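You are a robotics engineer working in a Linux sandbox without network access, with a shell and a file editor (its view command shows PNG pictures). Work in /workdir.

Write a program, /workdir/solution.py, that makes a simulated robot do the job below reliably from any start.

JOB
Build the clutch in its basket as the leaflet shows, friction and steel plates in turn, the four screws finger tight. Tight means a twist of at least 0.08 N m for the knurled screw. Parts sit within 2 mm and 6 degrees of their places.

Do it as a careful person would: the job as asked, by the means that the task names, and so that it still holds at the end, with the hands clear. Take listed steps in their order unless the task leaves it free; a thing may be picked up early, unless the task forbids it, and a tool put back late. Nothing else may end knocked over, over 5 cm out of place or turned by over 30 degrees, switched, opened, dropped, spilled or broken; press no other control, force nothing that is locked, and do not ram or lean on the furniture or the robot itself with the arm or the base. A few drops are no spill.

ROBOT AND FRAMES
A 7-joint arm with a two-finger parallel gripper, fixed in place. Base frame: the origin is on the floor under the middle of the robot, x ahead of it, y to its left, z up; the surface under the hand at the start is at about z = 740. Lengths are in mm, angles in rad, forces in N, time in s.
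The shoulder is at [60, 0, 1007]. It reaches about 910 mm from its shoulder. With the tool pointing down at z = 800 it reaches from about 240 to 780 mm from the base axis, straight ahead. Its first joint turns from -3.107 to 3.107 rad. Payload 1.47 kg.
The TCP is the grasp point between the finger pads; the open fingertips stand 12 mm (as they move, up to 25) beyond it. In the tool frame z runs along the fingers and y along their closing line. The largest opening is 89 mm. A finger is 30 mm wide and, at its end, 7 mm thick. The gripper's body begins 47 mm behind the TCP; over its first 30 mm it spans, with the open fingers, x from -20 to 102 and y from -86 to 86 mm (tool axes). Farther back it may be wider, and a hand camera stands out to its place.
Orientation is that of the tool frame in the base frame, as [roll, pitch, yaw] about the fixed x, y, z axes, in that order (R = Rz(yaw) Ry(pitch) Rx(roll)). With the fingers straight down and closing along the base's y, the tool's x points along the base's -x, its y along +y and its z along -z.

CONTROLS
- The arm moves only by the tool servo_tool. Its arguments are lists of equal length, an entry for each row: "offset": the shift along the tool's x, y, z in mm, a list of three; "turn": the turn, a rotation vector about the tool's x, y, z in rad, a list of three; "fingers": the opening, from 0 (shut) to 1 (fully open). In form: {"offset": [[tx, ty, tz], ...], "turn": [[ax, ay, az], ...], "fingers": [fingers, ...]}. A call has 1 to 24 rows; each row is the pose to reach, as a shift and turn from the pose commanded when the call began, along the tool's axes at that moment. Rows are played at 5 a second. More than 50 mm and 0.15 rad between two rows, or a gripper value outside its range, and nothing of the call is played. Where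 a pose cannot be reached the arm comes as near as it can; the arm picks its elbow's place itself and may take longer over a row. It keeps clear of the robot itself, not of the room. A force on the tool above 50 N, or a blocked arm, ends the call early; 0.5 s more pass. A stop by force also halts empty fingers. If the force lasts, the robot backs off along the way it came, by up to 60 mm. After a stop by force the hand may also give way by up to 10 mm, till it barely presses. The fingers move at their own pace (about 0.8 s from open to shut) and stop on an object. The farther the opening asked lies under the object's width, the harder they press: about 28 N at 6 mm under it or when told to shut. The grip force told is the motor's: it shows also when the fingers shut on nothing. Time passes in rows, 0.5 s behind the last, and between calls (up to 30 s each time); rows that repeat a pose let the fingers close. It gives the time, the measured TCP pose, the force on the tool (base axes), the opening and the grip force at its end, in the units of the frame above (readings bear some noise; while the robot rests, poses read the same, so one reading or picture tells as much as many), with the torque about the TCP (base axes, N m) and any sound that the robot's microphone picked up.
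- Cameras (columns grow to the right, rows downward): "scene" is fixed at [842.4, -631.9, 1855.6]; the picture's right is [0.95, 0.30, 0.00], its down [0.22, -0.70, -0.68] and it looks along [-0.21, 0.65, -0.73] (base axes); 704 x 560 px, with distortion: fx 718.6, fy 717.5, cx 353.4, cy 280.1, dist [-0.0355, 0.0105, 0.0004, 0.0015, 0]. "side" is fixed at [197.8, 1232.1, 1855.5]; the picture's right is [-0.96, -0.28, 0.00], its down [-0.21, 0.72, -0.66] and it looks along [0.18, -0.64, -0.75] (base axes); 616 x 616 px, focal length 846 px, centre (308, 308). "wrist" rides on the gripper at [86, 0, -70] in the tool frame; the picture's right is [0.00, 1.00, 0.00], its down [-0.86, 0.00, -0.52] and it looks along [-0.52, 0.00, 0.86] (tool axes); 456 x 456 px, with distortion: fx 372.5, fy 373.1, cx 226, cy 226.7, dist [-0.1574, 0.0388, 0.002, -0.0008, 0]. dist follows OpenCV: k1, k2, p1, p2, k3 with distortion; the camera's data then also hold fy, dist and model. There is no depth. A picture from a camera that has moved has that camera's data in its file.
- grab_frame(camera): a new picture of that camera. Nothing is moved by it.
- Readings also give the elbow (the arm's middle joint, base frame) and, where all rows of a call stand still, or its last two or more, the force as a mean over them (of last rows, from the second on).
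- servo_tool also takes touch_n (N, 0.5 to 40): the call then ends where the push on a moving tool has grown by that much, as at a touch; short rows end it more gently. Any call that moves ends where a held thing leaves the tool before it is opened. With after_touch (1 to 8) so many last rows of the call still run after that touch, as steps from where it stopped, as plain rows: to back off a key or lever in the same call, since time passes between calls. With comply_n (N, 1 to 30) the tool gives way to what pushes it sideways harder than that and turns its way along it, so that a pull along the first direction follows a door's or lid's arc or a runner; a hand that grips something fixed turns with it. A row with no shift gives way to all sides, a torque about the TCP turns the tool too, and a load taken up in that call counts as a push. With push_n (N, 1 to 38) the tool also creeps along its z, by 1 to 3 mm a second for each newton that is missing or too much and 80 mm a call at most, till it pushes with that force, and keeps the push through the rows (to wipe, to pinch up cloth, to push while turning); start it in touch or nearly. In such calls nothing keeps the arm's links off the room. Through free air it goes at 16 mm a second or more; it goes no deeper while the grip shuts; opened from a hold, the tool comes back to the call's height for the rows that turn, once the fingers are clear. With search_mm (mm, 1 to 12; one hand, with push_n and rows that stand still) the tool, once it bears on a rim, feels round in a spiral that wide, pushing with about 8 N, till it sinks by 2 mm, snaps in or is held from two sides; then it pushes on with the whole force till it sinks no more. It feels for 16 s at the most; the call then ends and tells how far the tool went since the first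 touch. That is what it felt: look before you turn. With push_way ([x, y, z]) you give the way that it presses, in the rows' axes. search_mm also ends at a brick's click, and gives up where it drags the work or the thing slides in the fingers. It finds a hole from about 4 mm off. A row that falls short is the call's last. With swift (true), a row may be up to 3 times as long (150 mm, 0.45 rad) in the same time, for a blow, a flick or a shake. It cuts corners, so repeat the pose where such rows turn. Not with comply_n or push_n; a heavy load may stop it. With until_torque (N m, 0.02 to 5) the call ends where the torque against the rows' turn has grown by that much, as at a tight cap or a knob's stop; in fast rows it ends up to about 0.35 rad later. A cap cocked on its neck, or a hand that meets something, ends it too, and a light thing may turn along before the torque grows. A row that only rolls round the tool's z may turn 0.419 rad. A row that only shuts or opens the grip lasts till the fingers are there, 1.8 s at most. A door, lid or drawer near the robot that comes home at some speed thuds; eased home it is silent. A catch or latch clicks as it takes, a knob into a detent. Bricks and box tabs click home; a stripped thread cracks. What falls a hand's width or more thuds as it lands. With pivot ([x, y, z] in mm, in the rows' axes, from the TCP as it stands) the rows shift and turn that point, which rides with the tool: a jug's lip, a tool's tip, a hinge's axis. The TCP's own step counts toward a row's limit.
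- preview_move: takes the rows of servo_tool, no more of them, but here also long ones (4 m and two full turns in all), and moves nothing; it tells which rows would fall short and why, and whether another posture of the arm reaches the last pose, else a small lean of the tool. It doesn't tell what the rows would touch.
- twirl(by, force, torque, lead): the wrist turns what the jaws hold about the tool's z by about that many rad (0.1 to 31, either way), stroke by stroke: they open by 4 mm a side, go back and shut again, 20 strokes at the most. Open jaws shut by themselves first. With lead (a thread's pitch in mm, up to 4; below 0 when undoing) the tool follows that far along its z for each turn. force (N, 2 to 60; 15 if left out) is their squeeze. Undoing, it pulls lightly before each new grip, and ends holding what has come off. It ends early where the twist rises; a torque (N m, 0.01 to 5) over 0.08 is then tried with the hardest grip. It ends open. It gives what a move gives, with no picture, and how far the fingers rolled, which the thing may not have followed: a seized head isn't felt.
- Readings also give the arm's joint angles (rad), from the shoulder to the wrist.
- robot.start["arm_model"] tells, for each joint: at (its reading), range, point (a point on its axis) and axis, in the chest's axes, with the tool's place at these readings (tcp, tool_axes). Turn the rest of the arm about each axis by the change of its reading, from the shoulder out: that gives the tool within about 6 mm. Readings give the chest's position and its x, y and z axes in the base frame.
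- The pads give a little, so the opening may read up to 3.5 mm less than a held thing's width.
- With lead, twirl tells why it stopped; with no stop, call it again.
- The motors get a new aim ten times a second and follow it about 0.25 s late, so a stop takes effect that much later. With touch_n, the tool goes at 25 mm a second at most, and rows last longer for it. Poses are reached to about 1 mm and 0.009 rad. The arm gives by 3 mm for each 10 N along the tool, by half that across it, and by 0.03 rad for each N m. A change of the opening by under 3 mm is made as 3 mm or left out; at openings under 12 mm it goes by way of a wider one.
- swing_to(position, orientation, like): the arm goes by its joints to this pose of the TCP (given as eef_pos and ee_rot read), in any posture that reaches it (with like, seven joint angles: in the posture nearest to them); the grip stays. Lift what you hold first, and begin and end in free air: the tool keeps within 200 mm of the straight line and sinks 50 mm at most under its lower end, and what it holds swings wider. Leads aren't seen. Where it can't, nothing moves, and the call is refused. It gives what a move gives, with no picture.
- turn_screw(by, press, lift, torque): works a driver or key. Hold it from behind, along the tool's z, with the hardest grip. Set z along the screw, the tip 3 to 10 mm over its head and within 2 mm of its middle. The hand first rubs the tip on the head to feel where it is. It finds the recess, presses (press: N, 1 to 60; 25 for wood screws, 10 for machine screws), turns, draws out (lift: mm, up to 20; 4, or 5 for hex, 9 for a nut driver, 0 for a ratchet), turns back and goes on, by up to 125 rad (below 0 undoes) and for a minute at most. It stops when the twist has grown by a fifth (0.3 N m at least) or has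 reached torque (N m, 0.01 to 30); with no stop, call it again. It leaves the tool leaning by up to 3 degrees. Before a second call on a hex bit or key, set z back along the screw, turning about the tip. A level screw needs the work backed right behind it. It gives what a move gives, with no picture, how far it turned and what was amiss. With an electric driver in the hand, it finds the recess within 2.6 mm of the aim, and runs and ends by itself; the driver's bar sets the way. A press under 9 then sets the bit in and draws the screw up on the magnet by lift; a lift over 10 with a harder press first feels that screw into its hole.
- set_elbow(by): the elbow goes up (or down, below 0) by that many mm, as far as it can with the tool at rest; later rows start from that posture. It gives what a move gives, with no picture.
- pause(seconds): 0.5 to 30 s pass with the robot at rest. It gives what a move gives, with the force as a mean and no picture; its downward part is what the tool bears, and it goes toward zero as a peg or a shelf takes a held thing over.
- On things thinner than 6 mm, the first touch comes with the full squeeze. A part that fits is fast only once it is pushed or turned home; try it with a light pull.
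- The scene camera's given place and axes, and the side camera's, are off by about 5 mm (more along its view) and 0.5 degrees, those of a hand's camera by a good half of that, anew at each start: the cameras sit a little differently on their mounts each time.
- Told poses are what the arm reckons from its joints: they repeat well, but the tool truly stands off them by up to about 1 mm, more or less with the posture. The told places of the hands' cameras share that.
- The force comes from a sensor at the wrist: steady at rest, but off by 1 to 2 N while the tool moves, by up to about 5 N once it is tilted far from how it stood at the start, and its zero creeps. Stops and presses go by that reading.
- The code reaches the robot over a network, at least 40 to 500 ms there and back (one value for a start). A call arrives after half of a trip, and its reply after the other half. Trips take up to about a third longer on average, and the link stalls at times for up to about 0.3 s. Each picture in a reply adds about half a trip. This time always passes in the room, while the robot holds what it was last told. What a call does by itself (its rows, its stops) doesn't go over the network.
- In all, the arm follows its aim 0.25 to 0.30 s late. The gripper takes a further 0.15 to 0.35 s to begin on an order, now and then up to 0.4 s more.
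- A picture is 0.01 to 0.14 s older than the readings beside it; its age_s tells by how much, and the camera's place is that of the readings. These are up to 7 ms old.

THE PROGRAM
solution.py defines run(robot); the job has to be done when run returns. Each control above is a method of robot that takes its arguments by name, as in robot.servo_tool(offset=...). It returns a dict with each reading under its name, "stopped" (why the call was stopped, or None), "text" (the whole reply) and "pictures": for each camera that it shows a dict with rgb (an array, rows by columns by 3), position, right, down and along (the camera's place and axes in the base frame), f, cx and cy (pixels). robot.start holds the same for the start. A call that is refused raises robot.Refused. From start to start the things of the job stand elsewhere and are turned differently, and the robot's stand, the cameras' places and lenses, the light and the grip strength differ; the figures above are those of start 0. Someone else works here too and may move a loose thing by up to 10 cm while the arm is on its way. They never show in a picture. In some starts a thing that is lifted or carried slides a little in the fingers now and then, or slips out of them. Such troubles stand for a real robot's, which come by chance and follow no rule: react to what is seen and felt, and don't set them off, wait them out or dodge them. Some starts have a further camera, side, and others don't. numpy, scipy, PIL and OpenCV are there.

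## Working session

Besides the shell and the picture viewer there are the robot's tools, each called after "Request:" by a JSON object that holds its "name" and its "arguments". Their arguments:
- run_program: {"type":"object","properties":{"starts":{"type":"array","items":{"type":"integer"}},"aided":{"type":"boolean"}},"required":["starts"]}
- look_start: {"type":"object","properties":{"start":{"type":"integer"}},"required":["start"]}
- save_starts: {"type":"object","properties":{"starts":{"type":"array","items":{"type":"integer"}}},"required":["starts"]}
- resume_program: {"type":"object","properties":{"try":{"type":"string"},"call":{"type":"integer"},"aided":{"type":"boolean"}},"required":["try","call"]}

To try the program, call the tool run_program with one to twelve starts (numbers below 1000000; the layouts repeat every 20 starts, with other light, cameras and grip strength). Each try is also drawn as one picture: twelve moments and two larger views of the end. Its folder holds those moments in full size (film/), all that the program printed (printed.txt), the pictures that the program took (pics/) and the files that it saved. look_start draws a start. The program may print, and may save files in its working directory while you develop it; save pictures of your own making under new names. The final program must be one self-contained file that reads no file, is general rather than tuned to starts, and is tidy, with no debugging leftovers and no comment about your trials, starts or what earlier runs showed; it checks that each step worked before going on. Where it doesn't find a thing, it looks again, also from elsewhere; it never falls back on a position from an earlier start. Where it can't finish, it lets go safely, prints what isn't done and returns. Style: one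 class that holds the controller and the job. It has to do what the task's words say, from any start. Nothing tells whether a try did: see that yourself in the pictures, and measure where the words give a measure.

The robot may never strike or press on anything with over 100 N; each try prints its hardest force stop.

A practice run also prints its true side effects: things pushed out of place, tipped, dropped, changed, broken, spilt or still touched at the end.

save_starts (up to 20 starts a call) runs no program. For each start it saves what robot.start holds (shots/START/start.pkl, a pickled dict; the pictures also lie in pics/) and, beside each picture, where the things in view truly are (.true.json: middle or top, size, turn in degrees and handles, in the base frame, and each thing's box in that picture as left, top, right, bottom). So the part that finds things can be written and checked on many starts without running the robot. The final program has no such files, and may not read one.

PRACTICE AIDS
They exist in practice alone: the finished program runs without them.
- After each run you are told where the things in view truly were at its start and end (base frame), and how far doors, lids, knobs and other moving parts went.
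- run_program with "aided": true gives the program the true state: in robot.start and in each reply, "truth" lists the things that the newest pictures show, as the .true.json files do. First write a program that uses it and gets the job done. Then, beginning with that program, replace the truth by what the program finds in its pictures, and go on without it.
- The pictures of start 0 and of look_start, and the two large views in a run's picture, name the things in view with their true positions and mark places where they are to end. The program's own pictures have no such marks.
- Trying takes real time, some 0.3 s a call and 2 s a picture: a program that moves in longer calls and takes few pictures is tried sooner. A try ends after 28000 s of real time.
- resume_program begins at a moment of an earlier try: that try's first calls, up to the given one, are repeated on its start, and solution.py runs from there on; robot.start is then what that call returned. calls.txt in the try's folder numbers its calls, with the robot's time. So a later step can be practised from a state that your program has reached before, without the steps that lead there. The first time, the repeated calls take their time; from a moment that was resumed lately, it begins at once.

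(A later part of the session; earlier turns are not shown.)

```bash
cd /workdir; ls -la . src dev; wc -l src/*; cat src/a_head.py src/b_arm.py src/c_view.py
```

```text
.:
total 56
drwxr-xr-x 10 agent agent  4096 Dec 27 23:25 .
drwxr-xr-x 22 root  root   4096 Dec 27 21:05 ..
drwxr-xr-x  2 agent agent  4096 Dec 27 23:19 dev
drwxr-xr-x  2 agent agent  4096 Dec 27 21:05 pics
drwxr-xr-x 24 agent agent  4096 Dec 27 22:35 runs
drwxr-xr-x 30 agent agent  4096 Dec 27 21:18 shots
-rw-r--r--  1 agent agent 13247 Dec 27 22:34 solution.py
drwxr-xr-x  2 agent agent  4096 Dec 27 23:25 src
drwxr-xr-x  2 agent agent  4096 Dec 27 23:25 src_v0
drwxr-xr-x  3 agent agent  4096 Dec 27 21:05 start0
drwxr-xr-x  2 agent agent  4096 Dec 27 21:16 v

dev:
total 96
drwxr-xr-x  2 agent agent 4096 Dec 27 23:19 .
drwxr-xr-x 10 agent agent 4096 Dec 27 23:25 ..
-rw-r--r--  1 agent agent 4317 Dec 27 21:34 base.py
-rw-r--r--  1 agent agent 1526 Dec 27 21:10 cam.py
-rw-r--r--  1 agent agent 5888 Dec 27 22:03 ctl.py
-rw-r--r--  1 agent agent 1544 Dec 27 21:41 e1.py
-rw-r--r--  1 agent agent 3493 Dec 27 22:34 e2.py
-rw-r--r--  1 agent agent  508 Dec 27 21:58 e3.py
-rw-r--r--  1 agent agent 1093 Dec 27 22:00 e4.py
-rw-r--r--  1 agent agent  643 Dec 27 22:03 e5.py
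-rw-r--r--  1 agent agent  568 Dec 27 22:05 e6.py
-rw-r--r--  1 agent agent 1266 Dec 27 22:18 e7.py
-rw-r--r--  1 agent agent 1497 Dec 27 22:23 e8.py
-rw-r--r--  1 agent agent 1053 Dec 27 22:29 e9.py
-rw-r--r--  1 agent agent 3225 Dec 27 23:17 lab.py
-rw-r--r--  1 agent agent  674 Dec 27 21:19 m1.py
-rw-r--r--  1 agent agent 2016 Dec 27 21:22 m2.py
-rw-r--r--  1 agent agent 3399 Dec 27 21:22 ms.py
-rw-r--r--  1 agent agent  591 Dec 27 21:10 show.py
-rw-r--r--  1 agent agent  795 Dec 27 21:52 t1.py
-rw-r--r--  1 agent agent 1332 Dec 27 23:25 t2.py
-rw-r--r--  1 agent agent 1931 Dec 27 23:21 t3.py

src:
total 72
drwxr-xr-x  2 agent agent  4096 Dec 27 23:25 .
drwxr-xr-x 10 agent agent  4096 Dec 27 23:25 ..
-rw-r--r--  1 agent agent  1929 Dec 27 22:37 a_head.py
-rw-r--r--  1 agent agent  1948 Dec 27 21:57 b_arm.py
-rw-r--r--  1 agent agent  5122 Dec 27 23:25 c_view.py
-rw-r--r--  1 agent agent  7607 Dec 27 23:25 d_edges.py
-rw-r--r--  1 agent agent  6442 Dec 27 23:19 e_parts.py
-rw-r--r--  1 agent agent  4339 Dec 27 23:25 f_bench.py
-rw-r--r--  1 agent agent 12057 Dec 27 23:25 g_rods.py
-rw-r--r--  1 agent agent 11454 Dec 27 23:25 h_plan.py
   69 src/a_head.py
   40 src/b_arm.py
  120 src/c_view.py
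  155 src/d_edges.py
  110 src/e_parts.py
   82 src/f_bench.py
  227 src/g_rods.py
  220 src/h_plan.py
 1023 total
"""Builds a multi-plate clutch in its basket, guided by the wrist camera and the force sensor."""
from types import SimpleNamespace as Thing

import cv2
import numpy as np
from scipy.optimize import least_squares
from scipy.spatial.transform import Rotation

rad = np.radians
UP = np.array([0.0, 0.0, 1.0])
FULL_GAP = 88.8
SIDE = 500
SHOULDER = np.array([60.0, 0.0, 1007.0])
CAMERA_AT = np.array([86.0, 0.0, -70.0])
CAMERA_AXES = np.array([[0.0, -0.8554, -0.518], [1.0, 0.0, 0.0], [0.0, -0.518, 0.8554]])


# ---------------------------------------------------------------- geometry

def unit(v):
    v = np.asarray(v, float)
    return v / np.maximum(np.linalg.norm(v, axis=-1, keepdims=True), 1e-12)


def wrap(angle, period=2 * np.pi):
    return (angle + period / 2) % period - period / 2


def heading(yaw):
    return np.array([np.cos(yaw), np.sin(yaw), 0.0])


def about_z(angle):
    c, s = np.cos(angle), np.sin(angle)
    return np.array([[c, -s, 0.0], [s, c, 0.0], [0.0, 0.0, 1.0]])


def turned(vector):
    return cv2.Rodrigues(np.asarray(vector, float))[0]


def turn_between(a, b):
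    """Rotation vector, in the axes of a, that leads from orientation a to b."""
    return Rotation.from_matrix(a.T @ b).as_rotvec()


def tool_axes(yaw, tilt):
    """Tool with a level closing line, its camera side towards yaw and raised by tilt."""
    c, s = np.cos(tilt), np.sin(tilt)
    return about_z(yaw) @ np.array([[c, 0.0, s], [0.0, -1.0, 0.0], [s, 0.0, -c]])


def yaw_and_tilt(axes):
    yaw = np.arctan2(axes[0, 1], -axes[1, 1])
    return yaw, np.arctan2(axes[2, 0], -axes[2, 2])


def bearing(point):
    return np.arctan2(point[1] - SHOULDER[1], point[0] - SHOULDER[0])


def reach(point):
    return np.hypot(point[0] - SHOULDER[0], point[1] - SHOULDER[1])


def tip_length(gap):
    """How far the fingertips stand beyond the TCP at an opening."""
    return np.sqrt(55.0 ** 2 - (gap / 2 - 8.935) ** 2) - 30.04


# ---------------------------------------------------------------- the arm

def arm_from(start):
    model, chest = start["arm_model"], np.array(start["chest position"], float)
    return Thing(at=np.array(model["at"]), range=np.array(model["range"]),
                 point=np.array(model["point"]) + chest, axis=unit(model["axis"]),
                 tcp=np.array(model["tcp"]) + chest, axes=np.array(model["tool_axes"]).T)


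def forward(arm, joints):
    """TCP, tool axes, and each joint's point and axis."""
    turn, shift = np.eye(3), np.zeros(3)
    points, axes = np.zeros((7, 3)), np.zeros((7, 3))
    for i in range(7):
        points[i], axes[i] = turn @ arm.point[i] + shift, turn @ arm.axis[i]
        turn = turn @ turned(arm.axis[i] * (joints[i] - arm.at[i]))
        shift = points[i] - turn @ arm.point[i]
    return turn @ arm.tcp + shift, turn @ arm.axes, points, axes


def posture(arm, place, axes):
    """Joint angles with the elbow up that reach a pose with room to spare, or None."""
    if np.linalg.norm(place - 247 * axes[:, 2] - SHOULDER) > 730:
        return None
    facing = bearing(place - 200 * axes[:, 2])
    joints = np.array([facing, 0.3, 0, 1.7, 0, 1.4, -wrap(yaw_and_tilt(axes)[0] - facing)])
    free = [0, 1, 3, 4, 5, 6]
    for _ in range(40):
        tcp, now, points, hinges = forward(arm, joints)
        miss = np.r_[(place - tcp) / 300, cv2.Rodrigues(axes @ now.T)[0].ravel()]
        if np.abs(miss).max() < 1e-3:
            within = (joints > arm.range[:, 0] + 0.1) & (joints < arm.range[:, 1] - 0.1)
            stretch = np.linalg.norm(points[5] - SHOULDER)
            return joints if within.all() and stretch < 643 and points[5, 2] > 830 else None
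        rates = np.c_[np.cross(hinges, tcp - points) / 300, hinges][free].T
        step = np.linalg.solve(rates.T @ rates + 1e-4 * np.eye(6), rates.T @ miss)
        joints[free] += step / max(1.0, np.abs(step).max() / 0.3)
    return None


def hand_boxes(gap):
    """The gripper as boxes (x, y and z ranges) in the tool frame, the finger plates first."""
    g, tip = gap / 2, tip_length(gap)
    half = [(-15, 15, g, g + 7, tip - 42, tip),
            (-8, 8, g + 7, g + 12.5, tip - 42, tip - 13),
            (-13, 13, g, g + 19, tip - 55, tip - 37),
            (-13, 13, 0, g + 34, tip - 72, tip - 49),
            (-20, 20, 0, g + 42, -90, -50),
            (-38, 38, 0, 52, -150, -95),
            (20, 108, 0, 16, -104, -62),
            (-58, -20, 0, 24, -124, -83)]
    return np.array([box for x0, x1, y0, y1, z0, z1 in half
                     for box in ((x0, x1, y0, y1, z0, z1), (x0, x1, -y1, -y0, z0, z1))], float)


# ---------------------------------------------------------------- pictures

def make_view(picture, gap, mount):
    """A wrist picture without its distortion, with the told pose of the tool that took it."""
    focal, middle = picture["f"], (SIDE - 1) / 2
    lens = np.array([[focal, 0, picture["cx"]], [0, picture.get("fy", focal), picture["cy"]], [0, 0, 1]])
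    pinhole = np.array([[focal, 0, middle], [0, focal, middle], [0, 0, 1]])
    u, v = cv2.initUndistortRectifyMap(lens, np.array(picture.get("dist", [0.0] * 5), float), None,
                                       pinhole, (SIDE, SIDE), cv2.CV_32FC1)
    raw = np.asarray(picture["rgb"], np.float32)
    rgb = cv2.remap(raw, u, v, cv2.INTER_CUBIC, borderMode=cv2.BORDER_REPLICATE).clip(0, 255)
    left, _, right = np.linalg.svd(np.column_stack([picture["right"], picture["down"], picture["along"]]))
    tool = left @ right @ CAMERA_AXES.T
    view = Thing(rgb=rgb, tone=np.sqrt(blur(rgb, 0.6) + 10), pinhole=pinhole, tool=tool, gap=gap,
                 place=np.array(picture["position"], float) - tool @ CAMERA_AT)
    set_mount(view, mount)
    hand = np.zeros((SIDE, SIDE), np.uint8)
    for box in hand_boxes(gap)[:8]:
        corners = np.stack(np.meshgrid(box[:2], box[2:4], box[4:]), -1).reshape(-1, 3)
        outline = cv2.convexHull(project(view, view.place + corners @ tool.T).round().astype(np.int32))
        cv2.fillConvexPoly(hand, outline, 1)
    inside = (u > 1) & (v > 1) & (u < raw.shape[1] - 2) & (v < raw.shape[0] - 2)
    view.seen = (inside & (grow(hand, 3) == 0)).astype(np.float32)
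    view.all_field = edge_field(view.tone)
    view.field = view.all_field * view.seen[..., None]
    return view


def set_mount(view, mount):
    """Places the camera by its measured shift (mm) and turn (mrad) on the gripper."""
    view.eye = view.place + view.tool @ (CAMERA_AT + mount[:3])
    view.axes = view.tool @ turned(mount[3:] / 1000) @ CAMERA_AXES


def blur(image, sigma):
    return cv2.GaussianBlur(image, (0, 0), sigma)


def disc(radius):
    span = np.arange(-int(radius), int(radius) + 1)
    return (np.hypot(span[:, None], span) <= radius + 0.01).astype(np.uint8)


def grow(image, radius):
    return cv2.dilate(image, disc(radius))


def shrink(image, radius):
    return cv2.erode(image, disc(radius))


def ramp(value, low, high):
    return np.clip((value - low) / (high - low), 0, 1)


def project(view, points):
    local = (np.asarray(points, float) - view.eye) @ view.axes
    return local[..., :2] / np.maximum(local[..., 2:], 5.0) * view.pinhole[0, 0] + view.pinhole[:2, 2]


def rays(view, pixels):
    flat = (np.asarray(pixels, float) - view.pinhole[:2, 2]) / view.pinhole[0, 0]
    return unit(flat @ view.axes[:, :2].T + view.axes[:, 2])


def sample(image, pixels):
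    flat = np.asarray(pixels, np.float32).reshape(-1, 2)
    padded = np.resize(flat, (-(-len(flat) // 256), 256, 2))
    values = cv2.remap(image, padded, None, cv2.INTER_LINEAR).reshape(-1, *image.shape[2:])
    return values[:len(flat)].reshape(np.shape(pixels)[:-1] + image.shape[2:])


def make_chart(centre, half, step):
    """A square grid in the base's x (columns) and y (rows)."""
    count = 2 * int(half / step) + 1
    return Thing(corner=np.array(centre[:2], float) - (count - 1) / 2 * step, step=step, size=(count, count))


def chart_points(chart):
    return chart.corner + chart.step * np.stack(np.meshgrid(*map(np.arange, chart.size)), -1)


def chart_cells(chart, points):
    return (np.asarray(points)[..., :2] - chart.corner) / chart.step


def cell_of(chart, points):
    """Row and column of the chart's cell nearest to each point."""
    cells = np.rint(chart_cells(chart, points)).astype(int).clip(0, chart.size[0] - 1)
    return cells[..., 1], cells[..., 0]


def flatten(view, image, chart, z):
    """The picture as it would be if all it shows lay at height z."""
    corner = np.r_[chart.corner, z] - view.eye
    warp = view.pinhole @ view.axes.T @ np.array([[chart.step, 0, 0], [0, chart.step, 0], corner]).T
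    return cv2.warpPerspective(image, warp, chart.size, flags=cv2.INTER_LINEAR | cv2.WARP_INVERSE_MAP)


def mosaic(views, name, chart, z):
    """Mean over the views of one of their maps, laid on the level z; 0 where nothing is seen."""
    total = sum(flatten(v, getattr(v, name) * v.seen, chart, z) for v in views)
    return total / np.maximum(sum(flatten(v, v.seen, chart, z) for v in views), 0.5)
```

```bash
cd /workdir; cat src/d_edges.py src/e_parts.py
```

```text
# ---------------------------------------------------------------- outlines
# An outline is an array of edge points with their directions: x, y, z, dx, dy, dz.

def arc(radius, z, count=48, middle=0.0, span=2 * np.pi):
    a = middle + ((np.arange(count) + 0.5) / count - 0.5) * span
    return np.column_stack([radius * np.cos(a), radius * np.sin(a), z + 0 * a, -np.sin(a), np.cos(a), 0 * a])


def segment(start, end, count):
    start, end = np.array(start, float), np.array(end, float)
    share = (np.arange(count)[:, None] + 0.5) / count
    return np.hstack([start + share * (end - start), np.tile(unit(end - start), (count, 1))])


def rectangle(half_x, half_y, z, spacing):
    corners = [(half_x, half_y, z), (-half_x, half_y, z), (-half_x, -half_y, z), (half_x, -half_y, z)]
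    return np.vstack([segment(a, b, int(np.ceil(np.linalg.norm(np.subtract(a, b)) / spacing)))
                      for a, b in zip(corners, corners[1:] + corners[:1])])


def moved(outline, shift=(0, 0, 0), yaw=0.0):
    return carried(outline, shift, about_z(yaw))


def carried(outline, place, axes):
    """An outline at a pose, or at each of several."""
    turn = np.swapaxes(axes, -1, -2)
    return np.concatenate([outline[:, :3] @ turn + np.asarray(place)[..., None, :], outline[:, 3:] @ turn], -1)


def around(outline, count, first=0.0):
    return np.vstack([moved(outline, yaw=first + 2 * np.pi * k / count) for k in range(count)])


def toothed(root, tip, width, z, count):
    """A rim of radius root with teeth that reach to radius tip, the first along x."""
    pitch = 2 * np.pi / count
    flanks = [segment((np.sqrt(root ** 2 - y * y), y, z), (np.sqrt(tip ** 2 - y * y), y, z), 2)
              for y in (width / 2, -width / 2)]
    between = arc(root, z, 4, pitch / 2, pitch - (width + 2) / root)
    return around(np.vstack([arc(tip, z, 3, 0, (width - 1) / tip), between] + flanks), count)


def edge_field(tone):
    """Doubled edge directions, of length near 1 on clear edges and near 0 on plain faces."""
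    gx, gy = cv2.Sobel(tone, -1, 1, 0, scale=0.125), cv2.Sobel(tone, -1, 0, 1, scale=0.125)
    field = np.dstack([(gx * gx - gy * gy).sum(2), (2 * gx * gy).sum(2)])
    return field / (np.linalg.norm(field, axis=2, keepdims=True) + 0.06)


def in_picture(view, outline):
    """Pixels and image normals of an outline."""
    pixels = project(view, outline[..., :3])
    along = unit(project(view, outline[..., :3] + 0.1 * outline[..., 3:]) - pixels)
    return pixels, along[..., ::-1] * [1, -1]


def doubled(normal):
    return np.stack([normal[..., 0] ** 2 - normal[..., 1] ** 2, 2 * normal[..., 0] * normal[..., 1]], -1)


def agreement(view, outline, shift=0.0):
    """For each point, how well the picture has an edge of the right direction there (-1 to 1)."""
    pixels, normal = in_picture(view, outline)
    return (sample(view.field, pixels + shift) * doubled(normal)).sum(-1)


def match(views, outline):
    """Mean agreement of the outline's visible points."""
    seen = sum(sample(v.seen, project(v, outline[..., :3])).sum(-1) for v in views)
    return sum(agreement(v, outline).sum(-1) for v in views) / np.maximum(seen, 0.6 * outline.shape[-2])


def best_shift(view, outline, pixels):
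    span = np.arange(-pixels, pixels + 1)
    shifts = np.stack(np.meshgrid(span, span), -1).reshape(-1, 1, 2)
    return shifts[agreement(view, outline, shifts).sum(1).argmax(), 0]


def edge_hits(view, outline, within, shift=0.0, masked=True):
    """The strongest edge across each outline point: its pixel, normal and weight."""
    pixels, normal = in_picture(view, outline)
    pixels, steps = pixels + shift, np.arange(-within - 1, within + 1.01, 0.5)
    line = pixels[:, None] + steps[:, None] * normal[:, None]
    profile = sum(sample(view.tone, line + side * normal[:, None, ::-1] * [1, -1]) for side in (-1, 0, 1)) / 3
    slope, steps = np.linalg.norm(profile[:, 2:] - profile[:, :-2], axis=2), steps[1:-1]
    peaks = (slope[:, 1:-1] > slope[:, :-2]) & (slope[:, 1:-1] >= slope[:, 2:])
    merit = peaks * slope[:, 1:-1] * np.exp(-0.5 * (steps[1:-1] / within) ** 2)
    best, rows = merit.argmax(1) + 1, np.arange(len(pixels))
    before, top, after = (slope[rows, best + k] for k in (-1, 0, 1))
    offset = steps[best] + 0.25 * (before - after) / np.minimum(before - 2 * top + after, -1e-6)
    good = (merit.max(1) > 0.25) & (sample(view.seen, pixels) >= 0.99 * masked)
    return pixels + (good * offset)[:, None] * normal, normal, np.sqrt(good * np.minimum(top, 1.5))


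def edge_misses(views, outline, hits):
    return np.concatenate([((project(v, outline[:, :3]) - pixels) * normal).sum(1) * weight
                           for v, (pixels, normal, weight) in zip(views, hits)])


def fit_outline(views, outline, place, axes, lean=400.0, height=0.3, spin=0.5, stages=(2.5, 1.5, 1.5)):
    """Refines an outline's pose; lean, height and spin tie it to the one given."""
    change, tie = np.zeros(6), np.array([0.02, 0.02, height, lean, lean, spin])
    posed = lambda c: carried(outline, place + c[:3], turned(c[3:]) @ axes)
    for within in stages:
        hits = [edge_hits(view, posed(change), within) for view in views]
        change = least_squares(lambda c: np.r_[soft(edge_misses(views, posed(c), hits)), c * tie], change,
                               x_scale=[1, 1, 1, 0.02, 0.02, 0.02], max_nfev=8).x
    return Thing(place=place + change[:3], axes=turned(change[3:]) @ axes, match=match(views, posed(change)))


def soft(misses):
    """Misses as they count in a fit that heeds stray ones little."""
    return misses / (1 + (misses / 0.5) ** 2) ** 0.25


def best_yaw(views, outline, place, period, step=rad(1.5)):
    yaws = np.arange(0, period, step)
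    return yaws[match(views, np.array([moved(outline, place, yaw) for yaw in yaws])).argmax()]


def ring_map(views, chart, z, radii):
    """At each cell, how well circles of these radii about it, at height z, show in the pictures."""
    field, count = 0.0, 0.0
    for view in views:
        seen = shrink(flatten(view, view.seen, chart, z), 1)
        field = field + edge_field(flatten(view, view.tone, chart, z)) * seen[..., None]
        count = count + seen
    field = field / np.maximum(count, 0.7)[..., None]
    span = np.arange(-int(max(radii) / chart.step) - 2, int(max(radii) / chart.step) + 3)
    distance, angle = np.hypot(span, span[:, None]), np.arctan2(span[:, None], span)
    weight = sum(ramp(abs(distance - r / chart.step), 1, 0) for r in radii)
    kernels = (weight * np.cos(2 * angle) / weight.sum(), weight * np.sin(2 * angle) / weight.sum())
    return sum(cv2.filter2D(field[..., k].copy(), -1, kernels[k], borderType=cv2.BORDER_CONSTANT)
               for k in (0, 1))


def band_mean(image, chart, inner, outer):
    """Mean of a map over the ring between two radii about each cell."""
    span = np.arange(-int(outer / chart.step), int(outer / chart.step) + 1) * chart.step
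    distance = np.hypot(span, span[:, None])
    kernel = ((distance >= inner) & (distance <= outer)).astype(np.float32)
    return cv2.filter2D(image, -1, kernel / kernel.sum(), borderType=cv2.BORDER_CONSTANT)


def peaks_of(score, chart, least, apart, most):
    """Places and values of the highest peaks of a map."""
    score, found = score.copy(), []
    while len(found) < most and score.max() > least:
        row, column = np.unravel_index(score.argmax(), score.shape)
        found.append((chart.corner + chart.step * np.array([column, row]), float(score[row, column])))
        cv2.circle(score, (int(column), int(row)), int(apart / chart.step), -1.0, -1)
    return found


# ---------------------------------------------------------------- the parts' shapes, z from their foot

RIVETS = np.vstack([around(moved(arc(3.75, 45, 16), (42, 0, 0)), 6, rad(30)), arc(4.1, 64.9, 16)])
WALL = around(np.vstack([arc(r, 76.5, 6, rad(22.5), rad(30)) for r in (58.4, 62.2)]
                        + [segment((58, y, 76.5), (62, y, 76.5), 2) for y in (6.9, -6.9)]), 8)
BASE = np.vstack([rectangle(75, 75, 10, 8), around(moved(arc(6.2, 15, 8), (63, 63, 0)), 4)])
POST_TOPS = around(moved(np.vstack([arc(4.8, 42, 12), arc(3.1, 42, 8)]), (27, 0, 0)), 4, rad(45))
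CUPS = around(moved(arc(8.9, 20, 16), (27, 0, 0)), 4, rad(45))



def flat_kind(outline, fold, radius, height, rim, colour, band, foot, count):
    """A flat part: rim is a level and the radii of circles there, band the radii that bear its colour."""
    return Thing(outline=np.vstack(outline), fold=fold, radius=radius, height=height, rim=rim,
                 colour=colour, band=band, foot=foot, count=count)


FLAT = {
    "washer": flat_kind([arc(18.9, 3, 32), arc(11.1, 3, 24)], 0, 19, 3, (3, (11.1, 18.9)), "brass", (13, 17), 17, 1),
    "hub": flat_kind([arc(56.1, 4), arc(38.9, 24.5), toothed(45.6, 43.1, 9.3, 24.5, 12), POST_TOPS],
                     4, 56.5, 42, (24.5, (38.9, 44.5)), "plain", (8, 50), 0, 1),
    "friction plate": flat_kind([arc(46.1, 3, 64), toothed(57.3, 62.5, 12.4, 3, 8)],
                                8, 62.5, 3, (3, (46.1, 57.3)), "wood", (49, 55), 16, 4),
    "steel plate": flat_kind([arc(56.5, 2, 64), toothed(46.3, 43.6, 8.6, 2, 12)],
                             12, 56.5, 2, (2, (45.5, 56.5)), "plain", (49, 54), 16, 3),
    "bearing": flat_kind([arc(11.9, 5, 28), arc(5.65, 5, 16)], 0, 12, 5, (5, (5.65, 11.9)), "plain", (7, 10.5), 27, 1),
    "pressure plate": flat_kind([arc(56.3, 20), CUPS, arc(11.7, 30, 16), arc(6.4, 30, 12)],
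                                4, 56.5, 30, (20, (56.3,)), "red", (38, 53), 6, 1),
}


def paint(view, grey):
    """Adds maps (0 to 1) of the materials to a view; grey is the table's colour."""
    logs = np.log(blur(view.rgb, 0.9) + 6) - np.log(grey + 6).astype(np.float32)
    red, blue, light = logs[..., 0] - logs[..., 1], logs[..., 2] - logs[..., 1], logs.mean(2)
    view.red_, view.blue_, view.light = red, blue, light
    view.plain = ramp(np.hypot(red, blue), 0.2, 0.1)
    view.metal = view.plain * ramp(light, 0.1, 0.3)
    steel = ramp(red + blue, 0.025, 0.08) * ramp(blue, -0.03, 0.01) * ramp(light, 0.1, -0.1)
    dark = ramp(cv2.morphologyEx(light, cv2.MORPH_CLOSE, np.ones((51, 51))) - light, 0.25, 0.5)
    steel = np.maximum(steel, dark * ramp(red, -0.03, 0.0) * ramp(blue, -0.12, -0.04) * ramp(light, -0.2, -0.4))
    view.steel = shrink(grow(blur(steel, 0.7), 4), 4)
    view.red = ramp(red, 0.55, 0.8) * ramp(blue, -0.4, -0.25)
    view.wood = ramp(red, 0.08, 0.16) * ramp(blue, -0.12, -0.22)
    view.brass = ramp(red + blue, -0.25, -0.4) * ramp(red, 0.0, 0.1)


def table_grey(view):
    """The commonest colour among the dull ones."""
    rgb = view.rgb[view.seen > 0]
    dull = rgb[(np.ptp(rgb, axis=1) < 0.27 * rgb.max(1)) & (rgb.max(1) > 40)]
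    counts, edges = np.histogram(dull.mean(1), np.arange(30, 230, 10))
    level = edges[np.convolve(counts, [1, 2, 1], "same").argmax()] + 5
    return np.median(dull[abs(dull.mean(1) - level) < 15], axis=0)


def spot_basket(view, table):
    """Rough place of the basket: the best round wall of its size with a dark base about it."""
    chart = make_chart(view.eye + view.axes[:, 2] * (view.eye[2] - table), 450, 1.5)
    bright = band_mean(mosaic([view], "metal", chart, table + 60), chart, 15, 38)
    walls = ring_map([view], chart, table + 76.5, (58.4, 62.2)) * ramp(bright, 0.2, 0.5)
    return [np.r_[place, table] for place, _ in peaks_of(walls, chart, 0.25, 50, 3)]


def finger_outline(view):
    g, tip = view.gap / 2, tip_length(view.gap)
    edges = [segment(np.multiply(a, (1, side, 1)), np.multiply(b, (1, side, 1)), count)
             for a, b, count in (((-15, g, tip - 22), (-15, g, tip - 6), 8), ((-9, g + 0.1, tip), (9, g + 0.1, tip), 8),
                                 ((15, g + 7, tip - 11), (15, g + 7, tip - 3), 5),
                                 ((15, g + 3, tip - 1), (15, g + 6, tip - 1), 4)) for side in (1, -1)]
    return carried(np.vstack(edges), view.place, view.tool)


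def finger_hits(view, within, pixels):
    """The edges of the fingers, sought after shifting their outline by up to so many pixels."""
    outline = finger_outline(view)
    halves = [(outline[:, :3] - view.place) @ view.tool[:, 1] * side > 0 for side in (1, -1)]
    shift = np.zeros((len(outline), 2))
    for half in halves:
        shift[half] = best_shift(Thing(**{**vars(view), "field": view.all_field}), outline[half], pixels)
    return edge_hits(view, outline, within, shift, masked=False)


def calibrate(views, place):
    """Fits the basket's pose and the camera's mount together; returns both and the match."""
    rim = moved(np.vstack([arc(58.4, 76.5), arc(62.2, 76.5), arc(4.1, 64.9, 16)]), place)
    shifts = [best_shift(v, rim, 20) for v in views]
    whole = np.vstack([RIVETS, WALL, BASE])
    yaws = np.arange(0, np.pi, rad(1.5))
    turns = np.array([moved(whole, place, yaw) for yaw in yaws])
    yaw = yaws[sum(agreement(v, turns, s).sum(1) for v, s in zip(views, shifts)).argmax()]
    first = np.r_[place, yaw, np.zeros(6)]
    state, tie = first.copy(), np.r_[0, 0, 0.05, 0, [0.2] * 3, [0.1] * 3]
    fingers = [finger_outline(v) for v in views]
    for outline, pixels, within, by_fingers in ((whole, 20, 3, 0), (whole, 3, 2, 0), (RIVETS, 0, 2, 1),
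                                                (RIVETS, 0, 1.5, 2)):
        placed = moved(outline, state[:3], state[3])
        hits = [edge_hits(v, placed, within, best_shift(v, placed, pixels)) for v in views]
        tips = [finger_hits(v, 2, 5 if by_fingers == 1 else 0) for v in views]

        def misses(s):
            for view in views:
                set_mount(view, s[4:])
            return np.concatenate([edge_misses(views, moved(outline, s[:3], s[3]), hits), (s - first) * tie]
                                  + [by_fingers * edge_misses([v], f, [t]) for v, f, t in zip(views, fingers, tips)])

        state = least_squares(misses, state, loss="soft_l1", f_scale=0.4, x_scale="jac", max_nfev=20).x
        misses(state)
    return state[:4], state[4:], match(views, moved(RIVETS, state[:3], state[3]))
```

```bash
cd /workdir; cat src/f_bench.py src/g_rods.py
```

```text
# ---------------------------------------------------------------- the bench

def local_grid(chart, half, yaw):
    """Coordinates along and across yaw of the cells of a square kernel."""
    span = np.arange(-int(half / chart.step), int(half / chart.step) + 1) * chart.step
    return span * np.cos(yaw) + span[:, None] * np.sin(yaw), span[:, None] * np.cos(yaw) - span * np.sin(yaw)


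def best_turned(image, chart, kernel, half, yaws, least, apart, most, allowed=1.0):
    """Places and yaws at which a kernel, a function of local x and y, answers best."""
    scores = []
    for yaw in yaws:
        weights = kernel(*local_grid(chart, half, yaw)).astype(np.float32)
        scores.append(cv2.filter2D(image, -1, 2 * weights / abs(weights).sum(), borderType=cv2.BORDER_CONSTANT))
    turn = np.argmax(scores, axis=0)
    return [(place, yaws[turn[cell_of(chart, place)]])
            for place, _ in peaks_of(np.max(scores, axis=0) * allowed, chart, least, apart, most)]


def find_blocks(views, basket, facing):
    """The two boards and the two racks, each with its place, yaw, half sizes and height."""
    chart = make_chart(basket, 600, 2.0)
    wood, blocks = mosaic(views, "wood", chart, basket[2] + 10), []
    for half, heights in (((147.5, 131.7), (6,)), ((150, 24), (8, 20))):

        def border(x, y):
            outside = np.maximum(abs(x) - half[0], abs(y) - half[1])
            return -np.clip(outside / 2, -1, 1) * (abs(outside) < 6)

        for place, yaw in best_turned(wood, chart, border, 215, facing + rad(np.arange(-8, 8.1)), 0.5, 150, 2):
            fits = [fit_outline(views, rectangle(*half, height, 12), np.r_[place, basket[2]], about_z(yaw),
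                                lean=1e4, height=50, stages=(3, 2)) for height in heights]
            best = int(np.argmax([fit.match for fit in fits]))
            blocks.append(Thing(place=fits[best].place, axes=fits[best].axes, half=half, height=heights[best]))
    return blocks


def find_leaflet(views, basket, facing):
    """Middle and yaw of the leaflet's foot, a long edge behind the basket with bright paper beyond it."""
    chart = make_chart(basket + 250 * heading(facing), 450, 2.0)
    plain = mosaic(views, "plain", chart, basket[2])
    light, near = mosaic(views, "light", chart, basket[2]), (plain > 0.7).astype(np.float32)
    contrast = near * np.clip(light - blur(light * near, 5) / (blur(near, 5) + 1e-3), -0.25, 0.25)
    behind = (chart_points(chart) - basket[:2]) @ heading(facing)[:2] > 110
    found = best_turned(contrast, chart, lambda x, y: np.sign(x) * (abs(x) < 6) * (abs(y) < 212), 215,
                        facing + rad(np.arange(-45, 45.1, 1)), 0.12, 50, 1, behind)
    return Thing(place=found[0][0], yaw=found[0][1]) if found else None


# ---------------------------------------------------------------- flat parts

def fit_flat(views, name, place, axes=None, **ties):
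    """Measures a flat part near a pose; its match tells how well it shows."""
    kind = FLAT[name]
    if axes is None:
        rims = np.vstack([arc(radius, kind.rim[0]) for radius in kind.rim[1]])
        place = fit_outline(views, rims, place, np.eye(3), height=1.0, stages=(3, 2)).place
        axes = about_z(best_yaw(views, kind.outline, place, 2 * np.pi / kind.fold) if kind.fold else 0.0)
    return Thing(name=name, **vars(fit_outline(views, kind.outline, place, axes, **ties)))


def find_flat(views, name, chart, feet, most):
    """Parts of one kind within a chart, their foot at one of several heights; the best first."""
    kind, found = FLAT[name], []
    for foot in feet:
        level, radii = kind.rim
        colour = band_mean(mosaic(views, kind.colour, chart, foot + level), chart, *kind.band)
        score = ring_map(views, chart, foot + level, radii) * ramp(colour, 0.3, 0.7)
        for place, _ in peaks_of(score, chart, 0.3, kind.radius, most + 1):
            found.append(fit_flat(views, name, np.r_[place, foot]))
    return apart([part for part in found if part.match > 0.45], kind.radius)[:most]


def apart(parts, distance):
    """The best matches, without those that lie on a better one."""
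    kept = []
    for part in sorted(parts, key=lambda part: -part.match):
        if all(np.linalg.norm(part.place[:2] - other.place[:2]) > distance for other in kept):
            kept.append(part)
    return kept


# ---------------------------------------------------------------- springs, screws and the pin
# A rod is a stack of drums (from, to, radius) about its axis, which points up once it is built in.

def rod_kind(drums, colour, extra=(), coiled=False):
    """Edge points and body points (x, y, z, side area, end area) in axes whose x faces the camera."""
    edges, body = list(extra), []
    for low, high, radius in drums:
        edges += [arc(radius, z, int(3.5 * radius)) for z in (low, high)]
        edges += [segment((0, y, low), (0, y, high), int((high - low) / 1.8) + 1) for y in (radius, -radius)]
        across = (np.arange(int(radius)) + 0.5) / int(radius) * 2 * radius - radius
        along = segment((0, 0, low), (0, 0, high), int((high - low) / 2) + 1)[:, 2]
        cell = 2 * radius / len(across)
        body += [(0, y, z, cell * (high - low) / len(along), 0) for y in across for z in along]
        body += [(x, y, z, 0, cell ** 2) for x in across for y in across for z in (low, high)
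                 if np.hypot(x, y) < radius]
    kind = Thing(drums=np.array(drums, float), colour=colour, coiled=coiled,
                 edges=np.vstack(edges), body=np.array(body), slants=np.linspace(-1, 1, 81))
    weights = [rod_weights(kind, slant) for slant in kind.slants]
    kind.edge_weights, kind.body_weights = (np.array(w) for w in zip(*weights))
    return kind


def hidden(points, drums, sight):
    """Which points lie behind one of the drums, as seen along sight (which has no y)."""
    x, y, z = points[:, :1], points[:, 1:2], points[:, 2:3]
    width = np.sqrt(np.maximum((drums[:, 2] - 0.15) ** 2 - y * y, 0))
    ends = np.sort([(drums[:, 0] + 0.1 - z) / sight[2], (drums[:, 1] - 0.1 - z) / sight[2]], axis=0)
    enter = np.maximum(np.maximum((-width - x) / sight[0], ends[0]), 0)
    return np.minimum((width - x) / sight[0], ends[1]) > enter + 0.05


def rod_weights(kind, slant):
    """Seen length of each edge point and seen area of each body point; slant is the cosine to the axis."""
    sight = np.array([np.sqrt(1.0001 - slant ** 2), 0, slant + 1e-4])
    length = np.linalg.norm(np.cross(kind.edges[:, 3:], sight), axis=1)
    side_line = abs(kind.edges[:, 5]) > 0.9
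    edges = length * ~hidden(kind.edges, kind.drums, sight).any(1)
    edges *= np.where(side_line, 1.0, 0.4 + 0.6 * np.maximum(abs(slant), abs(kind.edges[:, 4])))
    if kind.coiled:
        edges *= ramp(abs(slant), 0.5, 0.85)
    x, z = kind.body[:, 0], kind.body[:, 2]
    own = np.argmax((kind.drums[:, 0] <= z[:, None]) & (z[:, None] <= kind.drums[:, 1])
                    & (np.hypot(x, kind.body[:, 1])[:, None] < kind.drums[:, 2]), axis=1)
    covered = hidden(kind.body, kind.drums, sight) & (own[:, None] != np.arange(len(kind.drums)))
    outer_half = x * slant * (z - kind.drums[own, :2].mean(1)) <= 0
    area = kind.body[:, 3] * sight[0] + kind.body[:, 4] * abs(slant) * outer_half
    return edges, area * ~covered.any(1)


ROD = {
    "spring": rod_kind([(-14.5, 14.5, 8.3)], "steel", coiled=True, extra=[arc(6.2, z, 22) for z in (-14.5, 14.5)]),
    "screw": rod_kind([(-10.5, 0.5, 2.45), (0.5, 10.5, 8.1)], "brass", extra=[arc(2.3, 10.5, 10)]),
    "pin": rod_kind([(-23, -7, 4), (-7, -4, 11), (-4, 23, 4.8)], "steel"),
}


def rod_in_view(kind, view, places, axes):
    """For several poses of a rod: its edges and body in the base frame, with their weights."""
    sight = unit(view.eye - places)
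    slant = (sight * axes).sum(1)
    side = unit(np.cross(axes, sight + [1e-5, 2e-5, 0]))
    frames = np.stack([np.cross(side, axes), side, axes], 1)
    row = np.rint((slant + 1) * 40).astype(int)
    edges = np.concatenate([kind.edges[:, :3] @ frames + places[:, None], kind.edges[:, 3:] @ frames], 2)
    return edges, kind.edge_weights[row], kind.body[:, :3] @ frames + places[:, None], kind.body_weights[row]


def rod_score(kind, views, places, axes):
    """How much of the pictures each pose explains, and the most that it could."""
    score, full = 0.0, 0.0
    for view in views:
        edges, lengths, body, areas = rod_in_view(kind, view, places, axes)
        pixels = project(view, body)
        seen = sample(view.seen, pixels)
        lengths = lengths * sample(view.seen, project(view, edges[..., :3]))
        score = score + (lengths * (agreement(view, edges) - EDGE_COST)).sum(1)
        score = score + AREA_WORTH * (areas * seen * (sample(getattr(view, kind.colour), pixels) - 0.4)).sum(1)
        full = full + (1 - EDGE_COST) * lengths.sum(1) + AREA_WORTH * 0.6 * (areas * seen).sum(1)
    return score, np.maximum(full, 30)


EDGE_COST, AREA_WORTH = 0.2, 0.3


def rod_directions(kind):
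    rings = [(0, 24), (15, 24), (35, 16), (62, 8), (90, 1)]
    if not kind.coiled:
        rings += [(-rise, count) for rise, count in rings[1:]]
    return np.array([np.cos(rad(rise)) * heading(2 * np.pi * k / count) + np.sin(rad(rise)) * UP
                     for rise, count in rings for k in range(count // 2 if kind.coiled and not rise else count)])


def underside(kind, axes):
    """How far a rod reaches below its middle."""
    rise = np.asarray(axes)[..., 2:]
    level = np.sqrt(np.maximum(1 - rise ** 2, 0))
    return np.max([kind.drums[:, 2] * level - kind.drums[:, end] * rise for end in (0, 1)], axis=(0, -1))


def scan_rod(kind, views, near, within, axes, floor):
    """For each direction, the place within a box about near where the rod fits best, and its score."""
    spans = [np.arange(-size, size + 0.1, 1.0) for size in within]
    places = near + np.stack(np.meshgrid(*spans), -1).reshape(-1, 3)
    scores = np.zeros((len(axes), len(places)), np.float32)
    for view in views:
        middle, cells = project(view, near), project(view, places)
        half = int(25 * view.pinhole[0, 0] / np.linalg.norm(near - view.eye) * 1.2)
        reach_px = int(abs(cells - middle).max()) + 2
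        corner = np.rint(middle).astype(int) - reach_px - half
        colour = (getattr(view, kind.colour) - 0.4) * view.seen * AREA_WORTH
        maps = cv2.warpAffine(np.dstack([blur(view.field, 0.8), colour]), np.c_[np.eye(2), -corner],
                              (2 * (reach_px + half) + 1,) * 2)
        edges, lengths, body, areas = rod_in_view(kind, view, np.tile(near, (len(axes), 1)), axes)
        pixels, normal = in_picture(view, edges)
        spots = np.rint(np.concatenate([pixels, project(view, body)], 1) - middle + half).astype(int).clip(0, 2 * half)
        values = np.zeros(spots.shape[:2] + (3,), np.float32)
        values[:, :len(kind.edges), :2] = lengths[..., None] * doubled(normal)
        values[:, len(kind.edges):, 2] = areas
        for i in range(len(axes)):
            template = np.zeros((2 * half + 1, 2 * half + 1, 3), np.float32)
            np.add.at(template, (spots[i, :, 1], spots[i, :, 0]), values[i])
            answer = cv2.matchTemplate(maps, template, cv2.TM_CCORR)
            scores[i] += sample(answer, cells - corner - half) - 0.5 * EDGE_COST * lengths[i].sum()
    scores[places[:, 2] - underside(kind, axes)[:, None] < floor - 3] = -np.inf
    return places[scores.argmax(1)], scores.max(1)


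def climb(score, state, steps, rounds=9, tries=60):
    """Random search for the best state, in narrowing steps."""
    random = np.random.default_rng(0)
    for _ in range(rounds):
        states = state + steps * np.vstack([np.zeros(len(state)), random.normal(size=(tries, len(state)))])
        order = np.argsort(-score(states))
        states = np.array([states[order[0]], states[order[:6]].mean(0)])
        state, steps = states[score(states).argmax()], steps * 0.75
    return state


def rod_axes(axis):
    """Axes with z along a rod and y level."""
    side = unit(np.cross(UP, axis)) if abs(axis[2]) < 0.9999 else np.array([0.0, 1.0, 0.0])
    return np.column_stack([np.cross(side, axis), side, axis])


def rod_at(name, views, place, axis):
    score, full = rod_score(ROD[name], views, place[None], axis[None])
    return Thing(name=name, place=place, axes=rod_axes(axis), score=score[0], match=score[0] / full[0])


def refine_rod(name, views, place, axis, turn=0.12, rise=0.6):
    state = climb(lambda s: rod_score(ROD[name], views, s[:, :3], unit(s[:, 3:]))[0], np.r_[place, axis],
                  np.r_[0.6, 0.6, rise, [turn] * 3])
    return rod_at(name, views, state[:3], unit(state[3:]))


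def coil_match(views, states):
    """How well the wire of a spring shows, for states of place, axis and turn about the axis."""
    turns = np.arange(0, 7.01, 1 / 20)
    height = np.interp(turns, [0, 1, 6, 7], [-13.9, -11.7, 11.7, 13.9])[:, None]
    axis = unit(states[:, None, 3:6])
    first = unit(np.cross(axis, UP))
    angle = (2 * np.pi * turns + states[:, 6:])[..., None]
    outward = np.cos(angle) * first + np.sin(angle) * np.cross(axis, first)
    wire = states[:, None, :3] + 7.3 * outward + height * axis
    along, total = unit(np.gradient(wire, axis=1)), 0.0
    for view in views:
        sight = unit(view.eye - wire)
        across = unit(np.cross(along, sight))
        weight = ramp((outward * sight).sum(-1), -0.6, -0.2)
        shown = sum(agreement(view, np.concatenate([wire + side * across, along], -1)) for side in (1.1, -1.1)) / 2
        total = total + (weight * shown).sum(1) / weight.sum(1)
    return total / len(views)


def refine_coil(views, rod):
    """A spring seen from the side gives its slope away only by its wire."""
    level = unit(rod.axes[:, 2] * [1, 1, 0])
    states = np.array([climb(lambda s: coil_match(views, s), np.r_[rod.place, unit(level + rise * UP), turn],
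                             np.array([0.5, 0.5, 0.7, 0.04, 0.04, 0.1, 0.5]), 7, 36)
                       for rise in (-0.3, 0, 0.3, rod.axes[2, 2]) for turn in np.arange(4) * np.pi / 2])
    best = states[coil_match(views, states).argmax()]
    return rod_at("spring", views, best[:3], unit(best[3:6]))


def fit_rod(views, names, near, floor, within=(9, 9, 18)):
    """The kind and pose of rod that explain the pictures best around a place."""
    fits = []
    for name in names:
        axes = rod_directions(ROD[name])
        places, scores = scan_rod(ROD[name], views, near, within, axes, floor)
        for _ in range(3):
            best = scores.argmax()
            fits.append(refine_rod(name, views, places[best], axes[best]))
            scores[axes @ axes[best] > np.cos(rad(25))] = -np.inf
    rod = max(fits, key=lambda fit: fit.score)
    if ROD[rod.name].coiled and abs(rod.axes[2, 2]) < 0.8:
        rod = refine_coil(views, rod)
    axis = rod.axes[:, 2]
    if abs(axis[2]) > np.cos(rad(7)):
        return refine_rod(rod.name, views, rod.place, UP * np.sign(axis[2]), turn=0)
    return rod_at(rod.name, views, rod.place, unit(axis * [1, 1, 0])) if abs(axis[2]) < 0.07 else rod


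def blank_out(view, solids):
    """A copy of a view in which these solids have lost their colour."""
    mask = np.zeros((SIDE, SIDE), np.uint8)
    for points in solids:
        cv2.fillConvexPoly(mask, cv2.convexHull(project(view, points).round().clip(-2000, 2000).astype(np.int32)), 1)
    kept = 1 - grow(mask, 3)
    return Thing(**{**vars(view), "steel": view.steel * kept, "brass": view.brass * kept})


def spot_rods(views, chart, table, colour, allowed):
    """Places where the pictures agree on a lump of this colour and of a rod's size."""
    x, y = local_grid(chart, 27, 0)
    sectors = [((abs(np.hypot(x, y) - 23) < 3) & (abs(wrap(np.arctan2(y, x) - side, np.pi)) < 0.25)).astype(np.float32)
               for side in np.arange(8) * np.pi / 8]
    heights, lumps = table + np.array([7, 15, 23, 31, 41]), []
    for z in heights:
        share = mosaic(views, colour, chart, z)
        around_it = np.max([cv2.filter2D(share, -1, sector / sector.sum()) for sector in sectors], axis=0)
        lumps.append(band_mean(share, chart, 0, 7) - 0.5 * around_it)
    level = np.argmax(lumps, axis=0)
    return [Thing(name=colour, place=np.r_[place, heights[level[cell_of(chart, place)]]], match=value)
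            for place, value in peaks_of(np.max(lumps, axis=0) * allowed, chart, 0.3, 24, 10)]
```

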